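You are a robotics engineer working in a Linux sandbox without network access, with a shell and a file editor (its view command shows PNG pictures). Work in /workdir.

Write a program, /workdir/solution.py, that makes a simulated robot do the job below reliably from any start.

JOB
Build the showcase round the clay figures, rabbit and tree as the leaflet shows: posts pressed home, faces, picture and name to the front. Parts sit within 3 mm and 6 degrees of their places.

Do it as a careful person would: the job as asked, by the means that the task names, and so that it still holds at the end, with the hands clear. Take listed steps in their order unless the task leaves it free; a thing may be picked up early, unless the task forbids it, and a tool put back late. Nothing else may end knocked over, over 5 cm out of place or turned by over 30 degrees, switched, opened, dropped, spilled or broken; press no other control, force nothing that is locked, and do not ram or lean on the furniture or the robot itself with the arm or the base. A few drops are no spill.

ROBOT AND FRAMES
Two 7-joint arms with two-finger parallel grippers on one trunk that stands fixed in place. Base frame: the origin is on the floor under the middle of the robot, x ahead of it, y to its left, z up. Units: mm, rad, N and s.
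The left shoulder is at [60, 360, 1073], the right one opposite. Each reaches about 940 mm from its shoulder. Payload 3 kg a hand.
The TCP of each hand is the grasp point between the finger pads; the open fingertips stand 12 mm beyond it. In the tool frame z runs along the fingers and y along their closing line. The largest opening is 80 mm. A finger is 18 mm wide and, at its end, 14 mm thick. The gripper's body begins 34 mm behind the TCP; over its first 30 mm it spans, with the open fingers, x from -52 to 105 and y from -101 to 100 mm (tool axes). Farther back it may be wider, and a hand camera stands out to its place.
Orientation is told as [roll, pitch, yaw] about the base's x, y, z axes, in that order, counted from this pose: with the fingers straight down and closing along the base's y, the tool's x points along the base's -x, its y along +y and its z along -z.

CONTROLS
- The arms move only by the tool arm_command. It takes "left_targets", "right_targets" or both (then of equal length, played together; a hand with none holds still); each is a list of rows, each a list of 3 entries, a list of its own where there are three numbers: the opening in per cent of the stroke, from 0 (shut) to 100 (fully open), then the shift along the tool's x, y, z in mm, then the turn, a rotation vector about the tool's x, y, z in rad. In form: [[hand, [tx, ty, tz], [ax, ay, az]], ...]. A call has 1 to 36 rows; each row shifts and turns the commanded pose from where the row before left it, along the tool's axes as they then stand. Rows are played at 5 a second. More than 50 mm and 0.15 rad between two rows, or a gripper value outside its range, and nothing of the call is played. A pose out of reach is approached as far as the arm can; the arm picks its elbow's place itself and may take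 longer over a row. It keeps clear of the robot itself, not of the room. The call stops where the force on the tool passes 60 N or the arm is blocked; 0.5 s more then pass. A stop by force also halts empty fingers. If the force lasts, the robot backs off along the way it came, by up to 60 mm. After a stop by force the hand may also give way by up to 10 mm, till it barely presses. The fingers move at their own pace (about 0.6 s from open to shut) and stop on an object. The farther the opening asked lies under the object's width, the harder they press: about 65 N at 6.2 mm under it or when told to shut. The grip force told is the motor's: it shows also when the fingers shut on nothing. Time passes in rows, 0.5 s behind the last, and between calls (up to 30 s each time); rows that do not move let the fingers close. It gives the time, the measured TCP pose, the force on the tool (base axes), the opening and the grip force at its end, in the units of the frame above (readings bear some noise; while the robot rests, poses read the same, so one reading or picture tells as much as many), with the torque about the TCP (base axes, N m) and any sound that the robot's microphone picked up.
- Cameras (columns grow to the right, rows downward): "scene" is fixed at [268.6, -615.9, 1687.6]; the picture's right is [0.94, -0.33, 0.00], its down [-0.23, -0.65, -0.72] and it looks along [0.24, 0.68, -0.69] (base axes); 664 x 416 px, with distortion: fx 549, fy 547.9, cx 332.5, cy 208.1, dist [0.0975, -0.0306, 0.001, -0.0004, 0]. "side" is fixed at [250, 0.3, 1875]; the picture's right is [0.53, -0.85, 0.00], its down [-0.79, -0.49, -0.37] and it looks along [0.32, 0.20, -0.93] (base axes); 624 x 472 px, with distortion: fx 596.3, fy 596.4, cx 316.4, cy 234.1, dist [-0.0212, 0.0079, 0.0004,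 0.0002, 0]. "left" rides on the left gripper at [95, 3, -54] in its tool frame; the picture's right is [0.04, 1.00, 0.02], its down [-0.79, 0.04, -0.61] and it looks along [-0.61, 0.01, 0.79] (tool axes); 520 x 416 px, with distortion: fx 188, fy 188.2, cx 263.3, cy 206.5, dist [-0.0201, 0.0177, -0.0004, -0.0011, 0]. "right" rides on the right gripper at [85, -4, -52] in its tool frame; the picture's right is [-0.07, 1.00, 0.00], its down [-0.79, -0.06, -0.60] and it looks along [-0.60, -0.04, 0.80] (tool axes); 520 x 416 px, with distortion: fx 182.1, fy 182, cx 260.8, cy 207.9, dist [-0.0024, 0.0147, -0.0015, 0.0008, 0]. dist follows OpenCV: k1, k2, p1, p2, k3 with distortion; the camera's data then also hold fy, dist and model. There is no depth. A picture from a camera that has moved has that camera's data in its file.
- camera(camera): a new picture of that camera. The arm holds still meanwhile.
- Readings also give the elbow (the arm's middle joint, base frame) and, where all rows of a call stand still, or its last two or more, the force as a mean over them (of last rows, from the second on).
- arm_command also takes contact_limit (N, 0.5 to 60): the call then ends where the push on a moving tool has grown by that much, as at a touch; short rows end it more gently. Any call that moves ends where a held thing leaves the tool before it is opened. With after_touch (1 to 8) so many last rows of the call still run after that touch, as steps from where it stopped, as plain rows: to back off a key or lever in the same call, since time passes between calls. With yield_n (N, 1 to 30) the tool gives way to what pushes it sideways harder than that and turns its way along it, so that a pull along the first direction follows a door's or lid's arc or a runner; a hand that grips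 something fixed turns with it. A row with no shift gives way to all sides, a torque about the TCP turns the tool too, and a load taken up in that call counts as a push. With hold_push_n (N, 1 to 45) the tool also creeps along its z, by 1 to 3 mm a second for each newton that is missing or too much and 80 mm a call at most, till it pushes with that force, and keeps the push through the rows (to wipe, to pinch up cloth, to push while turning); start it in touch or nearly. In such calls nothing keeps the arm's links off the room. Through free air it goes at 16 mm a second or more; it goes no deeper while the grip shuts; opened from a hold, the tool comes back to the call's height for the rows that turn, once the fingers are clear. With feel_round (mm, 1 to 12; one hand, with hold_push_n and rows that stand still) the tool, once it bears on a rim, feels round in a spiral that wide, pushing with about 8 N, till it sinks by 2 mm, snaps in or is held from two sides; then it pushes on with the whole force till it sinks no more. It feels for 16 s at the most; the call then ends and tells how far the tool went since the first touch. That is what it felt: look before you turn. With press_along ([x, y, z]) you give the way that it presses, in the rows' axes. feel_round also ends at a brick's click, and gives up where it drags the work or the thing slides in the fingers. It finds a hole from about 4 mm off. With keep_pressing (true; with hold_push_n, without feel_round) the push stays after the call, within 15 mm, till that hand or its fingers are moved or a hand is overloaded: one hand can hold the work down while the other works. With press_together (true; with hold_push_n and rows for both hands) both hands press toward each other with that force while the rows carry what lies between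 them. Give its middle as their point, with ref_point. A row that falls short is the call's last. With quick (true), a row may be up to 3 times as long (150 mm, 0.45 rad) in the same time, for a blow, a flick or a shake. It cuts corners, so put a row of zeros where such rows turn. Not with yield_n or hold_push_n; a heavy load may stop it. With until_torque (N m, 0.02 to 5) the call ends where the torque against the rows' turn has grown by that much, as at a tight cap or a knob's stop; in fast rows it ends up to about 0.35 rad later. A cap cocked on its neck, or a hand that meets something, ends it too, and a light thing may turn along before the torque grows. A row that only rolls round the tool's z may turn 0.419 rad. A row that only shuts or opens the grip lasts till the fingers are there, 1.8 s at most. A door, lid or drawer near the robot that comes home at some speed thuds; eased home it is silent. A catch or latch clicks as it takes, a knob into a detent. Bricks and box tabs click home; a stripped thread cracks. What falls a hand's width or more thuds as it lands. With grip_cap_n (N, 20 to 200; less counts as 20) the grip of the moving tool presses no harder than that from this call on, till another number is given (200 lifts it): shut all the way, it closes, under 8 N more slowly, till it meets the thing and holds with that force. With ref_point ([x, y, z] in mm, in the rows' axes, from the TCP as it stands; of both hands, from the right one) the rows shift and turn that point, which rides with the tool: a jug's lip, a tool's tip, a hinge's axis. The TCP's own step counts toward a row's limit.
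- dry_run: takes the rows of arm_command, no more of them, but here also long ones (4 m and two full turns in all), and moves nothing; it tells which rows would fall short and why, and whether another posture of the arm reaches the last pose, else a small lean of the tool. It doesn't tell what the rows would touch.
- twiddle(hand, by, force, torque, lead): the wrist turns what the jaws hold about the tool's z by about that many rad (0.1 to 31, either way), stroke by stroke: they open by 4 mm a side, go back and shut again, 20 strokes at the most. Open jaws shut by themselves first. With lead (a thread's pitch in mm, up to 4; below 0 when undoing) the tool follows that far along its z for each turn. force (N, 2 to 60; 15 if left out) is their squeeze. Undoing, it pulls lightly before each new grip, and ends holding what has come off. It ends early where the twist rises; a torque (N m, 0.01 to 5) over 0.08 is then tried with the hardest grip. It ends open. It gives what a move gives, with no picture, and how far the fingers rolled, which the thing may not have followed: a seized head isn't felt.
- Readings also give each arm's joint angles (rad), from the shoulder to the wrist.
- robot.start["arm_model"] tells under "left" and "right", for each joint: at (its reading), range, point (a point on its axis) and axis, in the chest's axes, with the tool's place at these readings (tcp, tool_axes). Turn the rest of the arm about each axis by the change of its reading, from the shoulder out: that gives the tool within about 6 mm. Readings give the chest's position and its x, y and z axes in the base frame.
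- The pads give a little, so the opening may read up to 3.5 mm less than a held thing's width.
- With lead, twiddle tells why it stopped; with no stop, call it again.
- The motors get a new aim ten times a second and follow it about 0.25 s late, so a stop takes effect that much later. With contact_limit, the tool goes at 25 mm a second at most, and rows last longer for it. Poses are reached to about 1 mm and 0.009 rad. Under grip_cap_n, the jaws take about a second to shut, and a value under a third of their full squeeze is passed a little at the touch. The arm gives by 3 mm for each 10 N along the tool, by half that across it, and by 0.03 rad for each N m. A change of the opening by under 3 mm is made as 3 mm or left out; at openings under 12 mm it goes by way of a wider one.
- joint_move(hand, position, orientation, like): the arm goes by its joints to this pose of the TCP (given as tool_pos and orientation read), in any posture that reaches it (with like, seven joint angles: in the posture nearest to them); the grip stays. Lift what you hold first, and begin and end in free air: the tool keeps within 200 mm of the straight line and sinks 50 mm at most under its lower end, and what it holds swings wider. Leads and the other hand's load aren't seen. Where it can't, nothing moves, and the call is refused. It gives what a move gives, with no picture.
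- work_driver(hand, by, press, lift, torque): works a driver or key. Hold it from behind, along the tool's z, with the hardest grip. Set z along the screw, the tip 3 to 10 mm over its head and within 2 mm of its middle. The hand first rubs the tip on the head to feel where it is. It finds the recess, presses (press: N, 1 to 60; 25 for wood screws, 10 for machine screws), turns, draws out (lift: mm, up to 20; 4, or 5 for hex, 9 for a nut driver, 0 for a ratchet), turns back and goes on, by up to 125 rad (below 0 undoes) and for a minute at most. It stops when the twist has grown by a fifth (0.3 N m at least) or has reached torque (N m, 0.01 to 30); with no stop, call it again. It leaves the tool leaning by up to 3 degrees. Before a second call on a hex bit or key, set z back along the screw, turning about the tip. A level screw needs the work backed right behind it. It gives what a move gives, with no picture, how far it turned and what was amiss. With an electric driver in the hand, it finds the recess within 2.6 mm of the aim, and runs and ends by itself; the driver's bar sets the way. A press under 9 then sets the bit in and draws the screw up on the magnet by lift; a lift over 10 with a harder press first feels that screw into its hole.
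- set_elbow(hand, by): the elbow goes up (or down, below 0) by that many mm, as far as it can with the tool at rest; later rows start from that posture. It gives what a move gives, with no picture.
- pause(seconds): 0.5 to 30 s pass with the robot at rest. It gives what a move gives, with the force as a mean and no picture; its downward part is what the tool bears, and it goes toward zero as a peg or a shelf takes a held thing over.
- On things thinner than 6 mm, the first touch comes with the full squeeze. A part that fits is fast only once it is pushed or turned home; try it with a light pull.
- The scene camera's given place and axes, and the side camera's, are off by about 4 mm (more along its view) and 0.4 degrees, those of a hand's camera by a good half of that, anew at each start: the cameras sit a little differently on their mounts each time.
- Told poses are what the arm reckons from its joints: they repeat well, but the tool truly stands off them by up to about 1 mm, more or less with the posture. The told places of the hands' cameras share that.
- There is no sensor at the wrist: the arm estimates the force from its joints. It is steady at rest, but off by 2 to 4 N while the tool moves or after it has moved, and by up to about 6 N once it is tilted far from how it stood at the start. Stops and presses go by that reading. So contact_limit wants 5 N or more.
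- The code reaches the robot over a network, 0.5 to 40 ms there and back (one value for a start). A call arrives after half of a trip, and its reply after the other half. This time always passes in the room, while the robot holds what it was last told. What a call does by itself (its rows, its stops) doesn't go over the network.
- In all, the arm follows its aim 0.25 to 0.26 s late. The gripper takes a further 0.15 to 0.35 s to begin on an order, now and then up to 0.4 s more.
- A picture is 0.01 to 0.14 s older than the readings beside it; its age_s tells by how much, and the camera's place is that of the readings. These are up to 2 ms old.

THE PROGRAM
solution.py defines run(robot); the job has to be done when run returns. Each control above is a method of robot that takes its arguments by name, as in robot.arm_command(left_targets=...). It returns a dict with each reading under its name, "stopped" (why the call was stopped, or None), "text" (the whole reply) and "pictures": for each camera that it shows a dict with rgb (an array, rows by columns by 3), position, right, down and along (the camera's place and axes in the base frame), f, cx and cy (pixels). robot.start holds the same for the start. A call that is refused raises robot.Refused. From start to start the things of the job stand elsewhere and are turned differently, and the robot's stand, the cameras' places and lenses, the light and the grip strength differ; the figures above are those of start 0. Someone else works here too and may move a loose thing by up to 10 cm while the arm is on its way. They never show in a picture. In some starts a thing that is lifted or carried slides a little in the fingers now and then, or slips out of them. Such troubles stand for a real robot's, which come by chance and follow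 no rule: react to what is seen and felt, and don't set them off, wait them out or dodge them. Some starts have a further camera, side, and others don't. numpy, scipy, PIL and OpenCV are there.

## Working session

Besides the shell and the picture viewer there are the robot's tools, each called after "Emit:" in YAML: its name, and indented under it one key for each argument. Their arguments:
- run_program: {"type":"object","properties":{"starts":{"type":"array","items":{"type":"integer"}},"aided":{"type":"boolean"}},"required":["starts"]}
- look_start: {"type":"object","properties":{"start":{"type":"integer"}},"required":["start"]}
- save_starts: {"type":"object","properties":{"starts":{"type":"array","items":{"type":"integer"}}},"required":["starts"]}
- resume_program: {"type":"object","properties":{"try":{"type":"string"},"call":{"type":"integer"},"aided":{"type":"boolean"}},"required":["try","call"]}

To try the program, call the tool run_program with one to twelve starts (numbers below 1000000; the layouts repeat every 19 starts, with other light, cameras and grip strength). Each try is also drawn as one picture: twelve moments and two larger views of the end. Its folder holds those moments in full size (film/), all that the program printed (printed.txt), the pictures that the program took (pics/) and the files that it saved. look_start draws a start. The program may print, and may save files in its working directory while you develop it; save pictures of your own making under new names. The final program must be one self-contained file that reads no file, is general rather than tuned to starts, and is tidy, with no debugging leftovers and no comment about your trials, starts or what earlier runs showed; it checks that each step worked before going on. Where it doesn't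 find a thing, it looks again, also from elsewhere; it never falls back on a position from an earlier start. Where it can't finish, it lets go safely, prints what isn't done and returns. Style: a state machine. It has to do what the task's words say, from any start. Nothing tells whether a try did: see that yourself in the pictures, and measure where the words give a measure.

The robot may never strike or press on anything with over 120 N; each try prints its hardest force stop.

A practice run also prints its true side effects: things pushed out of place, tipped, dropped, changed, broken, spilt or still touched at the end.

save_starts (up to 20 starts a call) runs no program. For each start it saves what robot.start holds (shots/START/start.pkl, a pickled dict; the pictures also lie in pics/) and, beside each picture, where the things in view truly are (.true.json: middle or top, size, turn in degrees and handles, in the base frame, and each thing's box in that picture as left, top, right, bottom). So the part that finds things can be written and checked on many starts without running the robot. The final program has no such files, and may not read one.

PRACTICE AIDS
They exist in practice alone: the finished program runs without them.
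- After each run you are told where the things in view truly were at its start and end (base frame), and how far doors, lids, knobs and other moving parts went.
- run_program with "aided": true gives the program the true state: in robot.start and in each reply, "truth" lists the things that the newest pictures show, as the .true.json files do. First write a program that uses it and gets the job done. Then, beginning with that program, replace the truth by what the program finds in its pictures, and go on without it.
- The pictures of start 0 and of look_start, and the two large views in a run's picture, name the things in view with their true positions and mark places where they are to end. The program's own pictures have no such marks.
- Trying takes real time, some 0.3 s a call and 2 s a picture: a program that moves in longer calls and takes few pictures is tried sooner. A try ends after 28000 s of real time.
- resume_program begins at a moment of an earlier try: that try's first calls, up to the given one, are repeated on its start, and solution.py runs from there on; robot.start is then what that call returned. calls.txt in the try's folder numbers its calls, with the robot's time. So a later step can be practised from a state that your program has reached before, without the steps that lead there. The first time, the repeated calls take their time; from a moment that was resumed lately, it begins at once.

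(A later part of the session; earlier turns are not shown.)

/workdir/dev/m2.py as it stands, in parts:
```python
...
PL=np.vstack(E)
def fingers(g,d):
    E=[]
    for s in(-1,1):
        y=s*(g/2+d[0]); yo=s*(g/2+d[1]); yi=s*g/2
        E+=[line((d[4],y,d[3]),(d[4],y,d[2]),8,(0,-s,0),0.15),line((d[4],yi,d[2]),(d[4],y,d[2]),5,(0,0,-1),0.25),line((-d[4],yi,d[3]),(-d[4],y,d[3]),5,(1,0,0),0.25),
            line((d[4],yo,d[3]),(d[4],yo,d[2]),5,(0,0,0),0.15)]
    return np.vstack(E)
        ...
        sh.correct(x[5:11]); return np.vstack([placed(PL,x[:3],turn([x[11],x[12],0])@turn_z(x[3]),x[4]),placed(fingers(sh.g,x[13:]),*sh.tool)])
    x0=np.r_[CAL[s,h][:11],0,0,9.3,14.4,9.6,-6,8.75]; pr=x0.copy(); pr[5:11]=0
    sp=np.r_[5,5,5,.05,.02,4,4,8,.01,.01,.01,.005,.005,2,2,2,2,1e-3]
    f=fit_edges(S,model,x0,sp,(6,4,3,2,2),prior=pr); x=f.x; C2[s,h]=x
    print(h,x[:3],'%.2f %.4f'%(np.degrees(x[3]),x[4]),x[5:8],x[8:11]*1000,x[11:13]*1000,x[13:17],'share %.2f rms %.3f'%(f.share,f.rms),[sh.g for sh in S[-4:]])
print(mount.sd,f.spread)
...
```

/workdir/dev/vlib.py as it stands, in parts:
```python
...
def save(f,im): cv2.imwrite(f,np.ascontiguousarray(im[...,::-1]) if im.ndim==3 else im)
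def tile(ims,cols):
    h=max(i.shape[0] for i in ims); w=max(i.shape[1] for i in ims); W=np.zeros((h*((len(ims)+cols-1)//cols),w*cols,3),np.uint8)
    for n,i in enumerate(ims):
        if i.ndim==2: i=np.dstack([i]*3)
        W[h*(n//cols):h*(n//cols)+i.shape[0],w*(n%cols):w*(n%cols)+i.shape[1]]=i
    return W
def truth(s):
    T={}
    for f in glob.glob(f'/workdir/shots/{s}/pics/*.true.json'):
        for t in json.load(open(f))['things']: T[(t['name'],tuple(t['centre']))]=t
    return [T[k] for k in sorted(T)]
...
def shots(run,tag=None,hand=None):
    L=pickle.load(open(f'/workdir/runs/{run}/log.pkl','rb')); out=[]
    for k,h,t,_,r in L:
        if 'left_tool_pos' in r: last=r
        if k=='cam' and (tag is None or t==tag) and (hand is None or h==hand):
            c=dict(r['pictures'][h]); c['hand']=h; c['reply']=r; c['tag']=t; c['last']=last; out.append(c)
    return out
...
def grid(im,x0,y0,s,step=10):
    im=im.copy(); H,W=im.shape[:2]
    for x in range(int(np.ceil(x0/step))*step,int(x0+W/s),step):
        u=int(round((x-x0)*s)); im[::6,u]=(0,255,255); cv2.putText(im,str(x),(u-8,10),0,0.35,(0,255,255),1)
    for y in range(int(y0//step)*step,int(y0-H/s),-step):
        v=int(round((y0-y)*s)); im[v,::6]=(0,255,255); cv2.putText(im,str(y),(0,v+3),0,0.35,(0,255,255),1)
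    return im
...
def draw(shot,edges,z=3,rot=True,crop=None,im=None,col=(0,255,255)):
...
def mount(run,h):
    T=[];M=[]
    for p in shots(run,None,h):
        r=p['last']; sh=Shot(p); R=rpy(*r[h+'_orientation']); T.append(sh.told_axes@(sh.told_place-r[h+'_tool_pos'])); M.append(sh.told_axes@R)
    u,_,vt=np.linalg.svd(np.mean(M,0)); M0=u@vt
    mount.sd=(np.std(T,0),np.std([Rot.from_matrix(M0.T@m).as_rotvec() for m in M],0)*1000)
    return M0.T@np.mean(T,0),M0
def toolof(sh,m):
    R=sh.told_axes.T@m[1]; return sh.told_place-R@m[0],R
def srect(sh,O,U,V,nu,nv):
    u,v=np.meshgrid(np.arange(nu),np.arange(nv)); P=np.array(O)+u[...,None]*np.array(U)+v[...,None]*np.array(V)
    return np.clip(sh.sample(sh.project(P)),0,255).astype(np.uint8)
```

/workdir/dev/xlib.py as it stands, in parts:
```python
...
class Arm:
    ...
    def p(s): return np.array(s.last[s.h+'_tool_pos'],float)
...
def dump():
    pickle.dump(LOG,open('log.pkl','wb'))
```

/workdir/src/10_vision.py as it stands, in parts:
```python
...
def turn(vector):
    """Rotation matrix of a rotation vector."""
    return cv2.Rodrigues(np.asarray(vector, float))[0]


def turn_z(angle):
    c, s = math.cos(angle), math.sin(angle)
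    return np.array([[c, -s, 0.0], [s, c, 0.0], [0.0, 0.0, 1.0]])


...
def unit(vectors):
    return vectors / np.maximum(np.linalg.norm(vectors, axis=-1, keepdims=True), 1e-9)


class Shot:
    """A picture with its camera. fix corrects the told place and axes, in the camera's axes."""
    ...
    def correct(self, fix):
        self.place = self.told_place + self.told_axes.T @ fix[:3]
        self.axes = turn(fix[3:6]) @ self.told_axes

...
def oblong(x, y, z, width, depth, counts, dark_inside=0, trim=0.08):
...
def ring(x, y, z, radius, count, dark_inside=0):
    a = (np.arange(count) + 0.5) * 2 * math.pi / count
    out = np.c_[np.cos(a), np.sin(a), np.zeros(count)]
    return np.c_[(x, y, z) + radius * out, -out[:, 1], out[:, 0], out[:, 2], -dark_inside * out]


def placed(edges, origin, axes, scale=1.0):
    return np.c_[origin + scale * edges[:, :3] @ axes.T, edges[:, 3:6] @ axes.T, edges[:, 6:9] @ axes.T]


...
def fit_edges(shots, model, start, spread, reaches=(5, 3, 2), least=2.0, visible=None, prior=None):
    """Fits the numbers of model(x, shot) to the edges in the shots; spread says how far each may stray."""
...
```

```bash
cd /workdir; sed -i "s/    for p in shots(run,None,h):\n        r=p\['last'\]/X/" dev/vlib.py; python3 - <<'E'
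s=open('/workdir/dev/vlib.py').read()
s=s.replace("for p in shots(run,None,h):\n        r=p['last']","for p in shots(run,'fingers',h)[1:]:\n        r=p['last']")
open('/workdir/dev/vlib.py','w').write(s)
s=open('/workdir/dev/m2.py').read()
s=s.replace("9.3,14.4,9.6,-6,8.75]","9.38,14.3,9.75,-5.4,8.75]").replace("2,2,2,2,1e-3]","2,2,1e-3,2,2]").replace("x[13:17]","x[13:18]")
s=s.replace("    f=fit_edges(S,model,x0,sp,(6,4,3,2,2),prior=pr)","    s1=sp.copy(); s1[13:]=1e-3; x0=fit_edges(S,model,x0,s1,(8,6,4,3),prior=pr).x\n    f=fit_edges(S,model,x0,sp,(3,2,2),prior=pr)")
open('/workdir/dev/m2.py','w').write(s)
E
python3 dev/m2.py
```

```text
10 778.0
left [546.25   6.42 777.92] -90.62 0.9966 [-1.66  0.11  1.09] [ 0.72 -1.18 -3.21] [0.58 0.96] [ 9.35 14.32  9.75 -5.43  8.79] share 0.95 rms 0.253 [80.0, 40.0, 16.1, 4.0]
right [546.11   6.28 777.42] -90.47 0.9966 [ 3.55 -0.98 -5.26] [ 3.06 -1.64 -1.24] [0.08 0.05] [ 9.26 14.22  9.75 -4.8   9.16] share 0.95 rms 0.268 [80.0, 40.0, 16.1, 4.0]
1 783.4888888888889
left [538.86  73.51 784.79] -94.71 1.0069 [0.34 1.95 3.12] [-0.01 -4.46  2.04] [ 0.8  -2.98] [ 9.41 14.34  9.75 -6.59  7.35] share 0.81 rms 0.339 [79.9, 40.0, 15.9, 4.1]
right [537.62  74.38 783.64] -94.88 1.0206 [0.73 0.28 4.27] [ 3.5   4.75 -7.27] [1.12 2.2 ] [ 9.43 14.28  9.75 -5.63  8.55] share 0.95 rms 0.236 [79.9, 40.0, 15.9, 4.1]
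17 766.0
left [567.65 114.87 765.5 ] -83.36 0.9976 [-0.92  1.17  0.  ] [ 5.19 -0.3  -1.23] [0.76 0.08] [ 9.29 14.23  9.75 -4.77  9.06] share 0.95 rms 0.296 [79.9, 40.0, 15.9, 4.1]
right [567.67 115.11 765.88] -83.45 0.9963 [ 1.19 -0.29  1.07] [ 3.98  0.23 -3.19] [-0.13  0.27] [ 9.38 14.21  9.75 -5.57  8.68] share 0.96 rms 0.237 [79.9, 40.0, 15.9, 4.1]
(array([0., 0., 0.]), array([0., 0., 0.])) [0.04 0.04 0.25 0.   0.   0.17 0.21 0.15 0.   0.   0.   0.   0.   0.1  0.13 0.   0.28 0.26]
```

```bash
cd /workdir; cat > dev/m3.py <<'E'
exec(open('dev/m2.py').read().split("CAL=pickle")[0])
CAL=pickle.load(open('dev/cal2.pkl','rb'))
for s,h in ((1,'left'),(1,'right'),(17,'left')):
    run=f'004_start{s}'; m=mount(run,h); S=[]
    for p in shots(run,'plinth',h)+shots(run,'fingers',h)[:3]:
        sh=Shot(p); sh.tool=toolof(sh,m); sh.g=p['last'][h+'_opening']; sh.q=p['last'][h+'_joint angles']; S.append(sh)
    X=CAL[s,h]; print(s,h,S[0].focal,S[0].dist)
    for sh in S[:9]:
        sh.correct(X[5:11])
        f=fit_edges([sh],lambda x,sh:placed(PL,X[:3]+x[:3],turn([x[4],x[5],0])@turn_z(X[3]+x[3]),{1:1.021,17:.998}[s]),np.zeros(6),[3,3,3,.02,.02,.02])
        print('  ',f.x[:3],f.x[3:]*1000,'%.2f %.3f'%(f.share,f.rms),sh.q)
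    if (s,h)==(1,'left'):
        def model(x,sh):
            sh.correct(x[5:11]); return np.vstack([placed(PL,x[:3],turn([x[11],x[12],0])@turn_z(x[3]),x[4]),placed(fingers(sh.g,x[13:]),*sh.tool)])
        save('v/a.png',tile([draw(sh,model(X,sh),2)[60:700,100:1000] for sh in (S[3],S[5],S[7],S[9])],2))
E
python3 dev/m3.py
```

```text
1 left [229.1 229.5] [-0.01  0.01 -0.    0.    0.  ]
   [ 0.48  0.16 -1.4 ] [-0.2  -0.33  4.  ] 1.00 0.170 [0.244, 0.215, 0.286, 2.086, -0.082, 0.853, 0.492]
   [ 0.6   0.13 -1.57] [-0.13  1.51  5.08] 0.99 0.187 [0.269, 0.408, 0.25, 2.084, -0.152, 0.667, 0.534]
   [ 0.27  0.41 -1.76] [-0.65 -2.33  4.04] 0.98 0.206 [0.433, 0.424, 0.077, 2.183, -0.051, 0.532, 1.358]
   [ 0.8  -0.17 -1.72] [-0.62  1.62  5.64] 0.79 0.223 [0.295, 0.457, 0.227, 2.14, -0.199, 0.569, 0.581]
   [ 0.69 -0.7  -1.46] [-0.35  4.95  1.67] 0.98 0.216 [0.157, 0.482, 0.38, 2.129, -0.312, 0.585, -0.127]
   [-0.32 -1.09 -1.29] [-1.27  5.67 -1.51] 0.92 0.208 [0.028, 0.497, 0.517, 2.154, -0.442, 0.592, -0.796]
   [-0.61 -0.83 -1.15] [-0.11  2.38 -4.84] 0.97 0.262 [-0.152, 0.534, 0.691, 2.183, -0.599, 0.616, -1.518]
   [-0.88  0.01 -1.2 ] [-0.06 -1.36 -5.4 ] 0.94 0.262 [-0.3, 0.578, 0.82, 2.203, -0.717, 0.648, -2.192]
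   [ 0.97  1.25 -1.48] [ 3.2  -5.35  0.07] 0.97 0.185 [-0.754, 1.478, 1.545, 2.101, -1.503, 1.501, -3.644]
1 right [213.1 213. ] [ 0.04 -0.01 -0.    0.    0.  ]
   [-0.09  0.07  0.19] [ 0.06 -0.48  1.79] 1.00 0.131 [0.475, 0.463, 0.272, 1.731, -0.147, 0.974, 0.892]
   [ 0.04 -0.08 -0.08] [0.26 1.32 1.48] 0.99 0.184 [0.492, 0.611, 0.237, 1.74, -0.19, 0.812, 0.908]
   [-0.07 -0.03 -0.2 ] [-0.49  1.16  1.49] 0.99 0.222 [0.656, 0.614, 0.061, 1.843, -0.052, 0.686, 1.735]
   [ 0.01  0.   -0.18] [-0.75  0.91  2.72] 0.89 0.203 [0.518, 0.654, 0.222, 1.787, -0.209, 0.723, 0.935]
   [ 0.14 -0.17 -0.13] [-0.2   1.57  1.45] 0.97 0.236 [0.403, 0.691, 0.367, 1.763, -0.342, 0.749, 0.23]
   [0.13 0.04 0.01] [-0.5   1.6   1.75] 0.97 0.215 [0.3, 0.723, 0.501, 1.765, -0.469, 0.78, -0.447]
   [-0.04  0.07  0.11] [0.41 0.08 1.69] 0.96 0.171 [0.175, 0.747, 0.644, 1.806, -0.609, 0.794, -1.189]
   [ 0.17 -0.16  0.27] [-0.81  1.04  1.99] 0.91 0.209 [0.045, 0.791, 0.778, 1.838, -0.744, 0.831, -1.845]
   [-0.    0.05 -0.11] [-0.08 -0.27  2.67] 1.00 0.128 [0.482, 0.51, 0.279, 1.831, -0.175, 0.827, 0.929]
17 left [237.6 237.6] [-0.01 -0.01 -0.   -0.    0.  ]
   [-0.14  0.2  -0.24] [ 0.14  1.79 -1.15] 0.99 0.237 [0.194, 0.257, 0.241, 2.091, -0.079, 0.806, 0.602]
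   [ 0.13 -0.12 -0.07] [-0.01  2.52  0.41] 0.99 0.215 [0.227, 0.45, 0.197, 2.073, -0.154, 0.635, 0.658]
   [ 0.12 -0.02 -0.04] [ 0.24  1.92 -0.13] 0.96 0.208 [0.4, 0.476, 0.023, 2.159, -0.017, 0.508, 1.459]
   [ 0.02  0.03 -0.28] [0.11 0.71 3.58] 0.81 0.220 [0.239, 0.503, 0.188, 2.119, -0.178, 0.531, 0.677]
   [-0.   -0.14 -0.09] [-0.2   1.29 -1.31] 0.97 0.245 [0.113, 0.531, 0.332, 2.101, -0.325, 0.559, 0.002]
   [-0.15  0.09  0.07] [ 0.05  1.71 -1.13] 0.95 0.281 [-0.051, 0.559, 0.503, 2.114, -0.482, 0.583, -0.653]
   [-0.27  0.15 -0.01] [ 0.24 -0.59 -0.63] 0.94 0.277 [-0.199, 0.586, 0.644, 2.15, -0.635, 0.592, -1.372]
   [ 0.04  0.   -0.01] [ 0.35 -0.08 -0.49] 0.92 0.286 [-0.339, 0.632, 0.77, 2.164, -0.756, 0.639, -2.051]
   [ 0.05  0.05 -0.17] [ 0.52 -1.62  3.37] 0.96 0.228 [-0.824, 1.545, 1.538, 2.077, -1.562, 1.536, -3.643]
```

View /workdir/v/a.png

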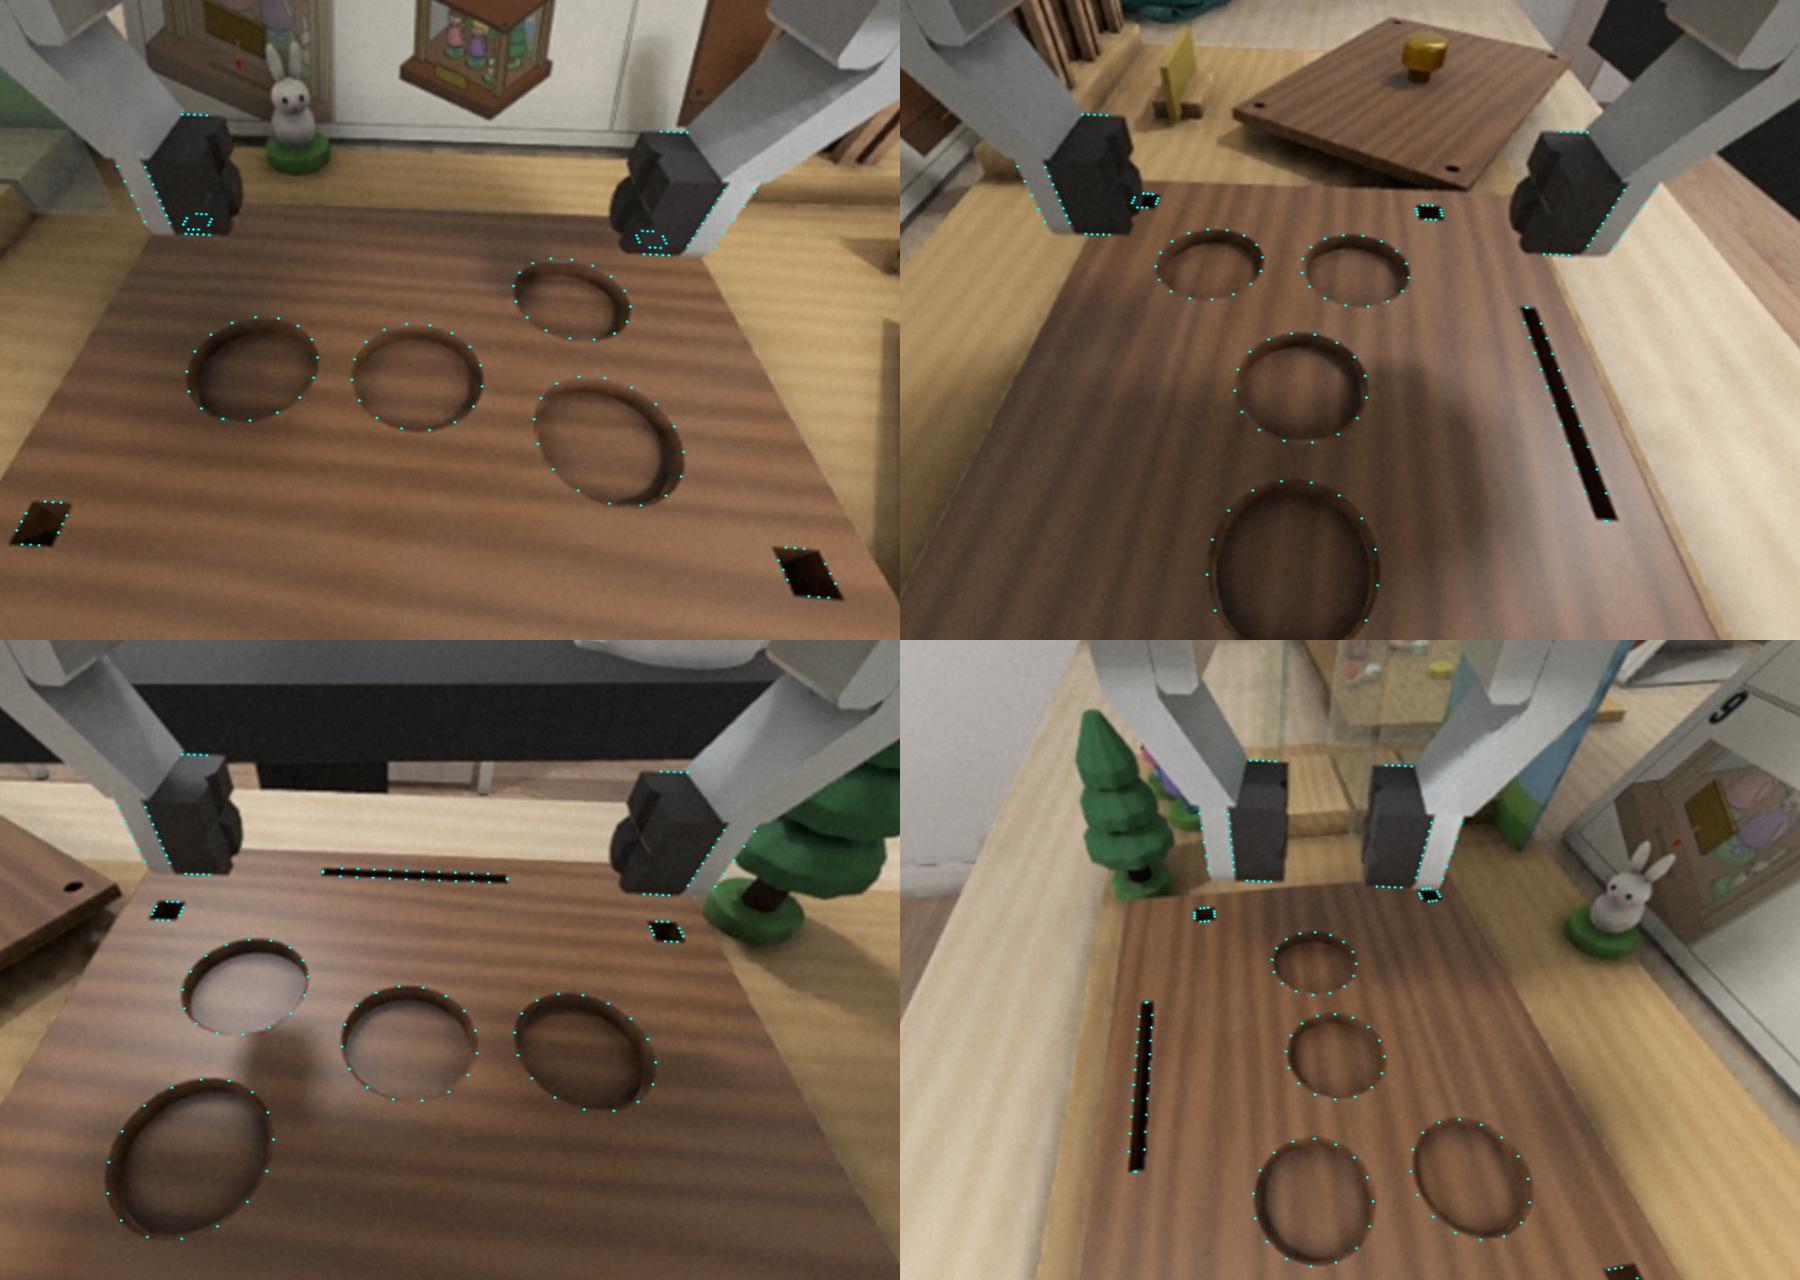

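```bash
cd /workdir; cat > dev/m4.py <<'E'
exec(open('dev/m2.py').read().split("CAL=pickle")[0])
CAL=pickle.load(open('dev/cal2.pkl','rb')); C3={}
for s in (10,1,17):
  for h in('left','right'):
    run=f'004_start{s}'; m=mount(run,h); S=[]
    for p in shots(run,'plinth',h):
        sh=Shot(p); sh.tool=toolof(sh,m); sh.g=p['last'][h+'_opening']; S.append(sh)
    def model(x,sh):
        sh.correct(x[5:11]); return np.vstack([placed(PL,x[:3],turn([x[11],x[12],0])@turn_z(x[3]),x[4]),placed(fingers(sh.g,[9.37,14.28,9.75,-5.4,8.8]),*sh.tool)])
    x0=CAL[s,h][:13]; pr=x0.copy(); pr[5:]=0
    sp=np.r_[5,5,5,.05,.02,4,4,8,.01,.01,.01,.003,.003]
    f=fit_edges(S,model,x0,sp,(5,3,2,2),prior=pr); x=f.x; C3[s,h]=x
    print(s,h,x[:3],'%.2f %.4f'%(np.degrees(x[3]),x[4]),x[5:8],x[8:11]*1000,x[11:13]*1000,'share %.2f rms %.3f'%(f.share,f.rms))
pickle.dump(C3,open('dev/cal3.pkl','wb'))
E
python3 dev/m4.py
cat >> dev/vlib.py <<'E'
def cshots(s,tag,h):
    X=pickle.load(open('/workdir/dev/cal3.pkl','rb'))[s,h]; run=f'004_start{s}'; m=mount(run,h); S=[]
    for p in shots(run,tag,h):
        sh=Shot(p,X[5:11]); sh.tool=toolof(sh,m); S.append(sh)
    A=turn_z(X[3])*X[4]; O=X[:3]-A[:,2]*22
    return S,O,A
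E
python3 - <<'E'
import sys; sys.path.insert(0,'dev')
from vlib import *
S,O,A=cshots(10,'posts','right'); ims=[]
for sh in S[0],S[2]:
    ims.append(grid(srect(sh,O+A@[165,150,114],A[:,0]/14,-A[:,1]/14,1700,400),165,150,14,5))
ims.append(tile([grid(srect(S[4],O+A@[160,127,130],A[:,0]/6,-A[:,2]/6,560,800),160,130,6,10),grid(srect(S[4],O+A@[160,135,130],A[:,0]/6,-A[:,2]/6,560,800),160,130,6,10),
  tile([grid(srect(S[4],O+A@[160,73,40],A[:,0]/6,-A[:,2]/6,560,300),160,40,6,10), cv2.resize(cshots(10,'plate','right')[0][0].rgb[::-1,::-1][120:370,120:400].astype(np.uint8),None,fx=2,fy=2)],1)],3))
save('v/a.png',np.vstack([np.pad(i,((0,0),(0,1700-i.shape[1]),(0,0))) for i in ims]))
E
```

```text
10 left [546.26   6.43 777.86] -90.68 0.9972 [-1.54  0.13  1.09] [ 0.18 -0.27 -3.77] [0.63 0.79] share 0.95 rms 0.265
10 right [546.14   6.3  777.87] -90.39 0.9957 [ 3.36 -0.65 -5.52] [ 2.32 -2.77 -0.11] [-0.04  0.33] share 0.95 rms 0.266
1 left [538.68  73.32 782.87] -94.81 1.0252 [0.67 0.57 2.4 ] [ 3.7  -1.43  2.27] [0.81 0.96] share 0.91 rms 0.321
1 right [537.6   74.37 783.38] -94.93 1.0227 [0.85 0.06 4.24] [ 3.98  5.55 -7.88] [1.23 1.68] share 0.94 rms 0.256
17 left [567.66 114.87 766.02] -83.57 0.9963 [-0.42  1.43 -0.29] [ 5.12  2.94 -3.8 ] [0.67 0.14] share 0.93 rms 0.301
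17 right [567.65 115.08 765.74] -83.40 0.9972 [ 1.02 -0.48  1.03] [ 4.62 -1.12 -2.64] [0.22 0.11] share 0.95 rms 0.255
```

View /workdir/v/a.png

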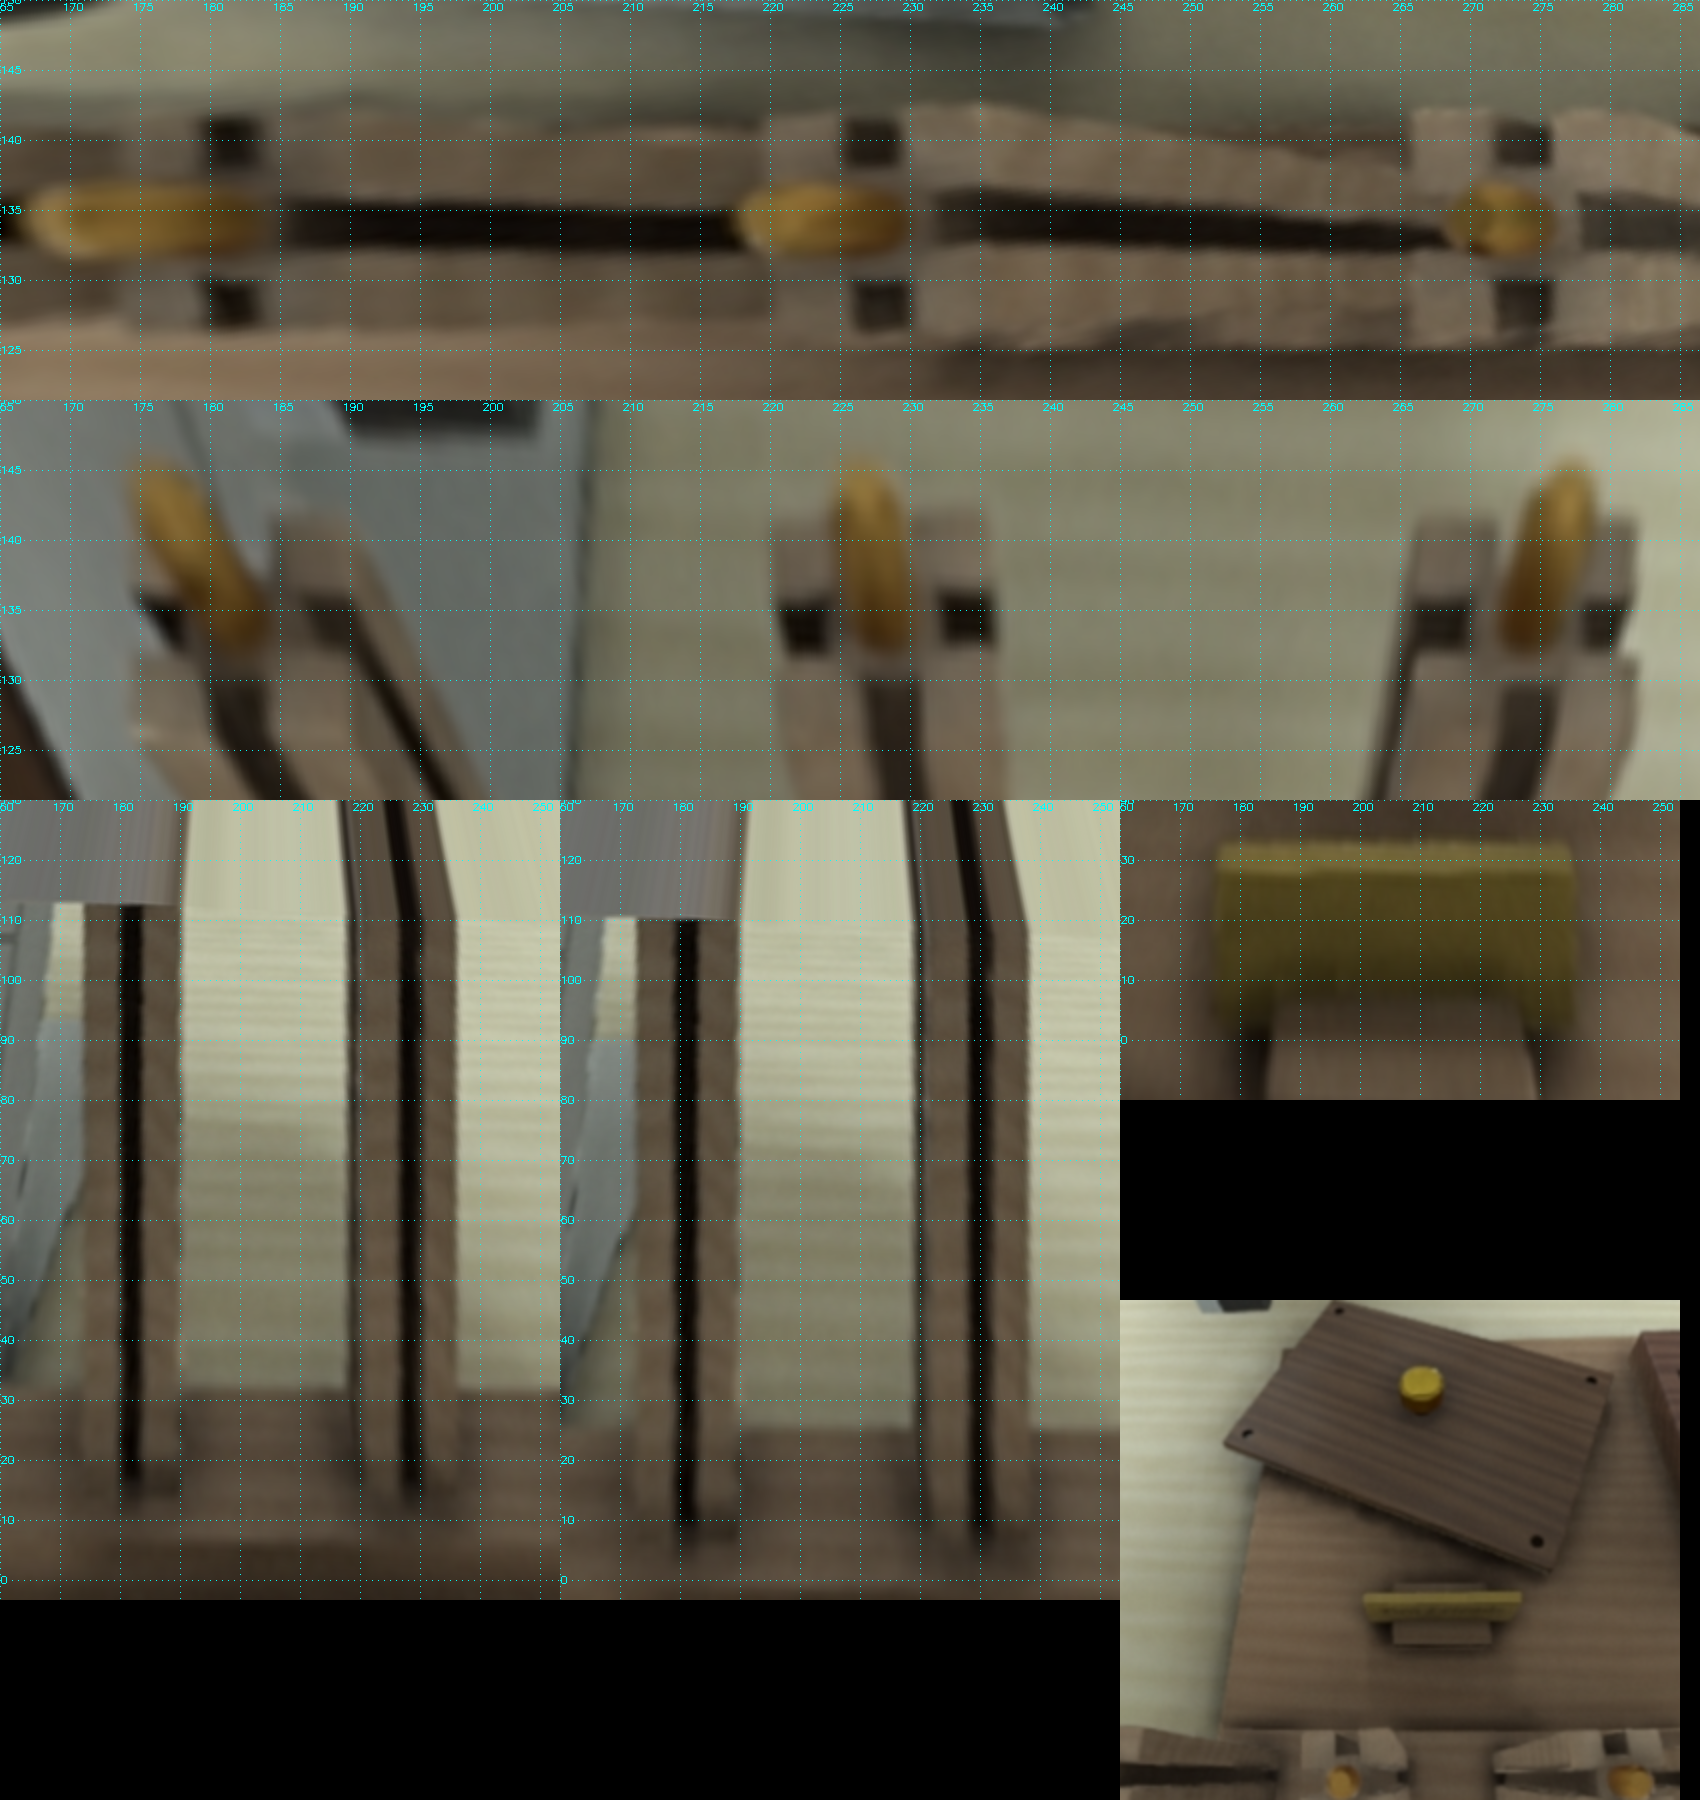

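```bash
cd /workdir; cat > dev/m5.py <<'E'
import sys; sys.path.insert(0,'dev')
from vlib import *
ims=[]
for s in (10,1,17):
    S,O,A=cshots(s,'lid','right'); k=A[2,2]
    t=[t for t in truth(s) if 'lid' in t['name']][0]
    def model(x,sh):
        d=x[4:]
        E=[ring(a*d[0],b*d[1],0,d[2],8,0) for a in(-1,1) for b in(-1,1)]+[oblong(0,0,0,d[3],d[4],(10,8))]
        return placed(np.vstack(E),x[:3],turn_z(x[3]),k)
    f=fit_edges(S,model,np.r_[t['centre'][:2],O[2]+16*k,np.radians(t['yaw']),75,50,3,170,120],[3,3,3,.02,1,1,1,2,2],(4,3,2,2))
    print(f.x,(f.x[2]-O[2])/k,f.share,f.rms)
    if s==1:
        sh=cshots(s,'plinth','left')[0][5]; c=np.r_[f.x[:2],O[2]]; d=unit((c-sh.place)*[1,1,0]); u=np.cross(d,[0,0,1])
        ims.append(grid(srect(sh,c-u*25*k+A[:,2]*50,u*k/10,-A[:,2]/10,500,500),-25,50,10,5))
S,O,A=cshots(1,'panes','left')
ims.append(grid(srect(S[2],O+A@[-220,170,60],-A[:,1]/5,-A[:,2]/5,1000,400),-170,60,5,10))
b=[grid(srect(S[2],O+A@[-280,165,15],A[:,0]/3,-A[:,1]/3,500,570),-280,165,3,10)]+[cv2.resize(S[i].rgb[::-1,::-1][100:385,135:385].astype(np.uint8),None,fx=2,fy=2,interpolation=cv2.INTER_CUBIC) for i in(0,1)]
save('v/a.png',np.vstack([np.hstack([ims[0],np.pad(ims[1],((0,100),(0,0),(0,0)))]),np.hstack(b)]))
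E
python3 dev/m5.py
```

```text
[ 513.63 -202.86  771.72   -2.01   75.1    50.06    2.7   169.44  119.64] 15.829868668081643 0.8051470588235294 0.32319316064374803
[ 466.24 -131.02  776.83    0.93   75.05   49.96    2.91  169.61  119.73] 15.598182197398074 0.8823529411764706 0.3009416203912699
[ 557.52 -115.83  759.32    1.99   75.09   50.03    2.84  169.5   119.64] 15.558809122098507 0.8676470588235294 0.2792942140209961
```

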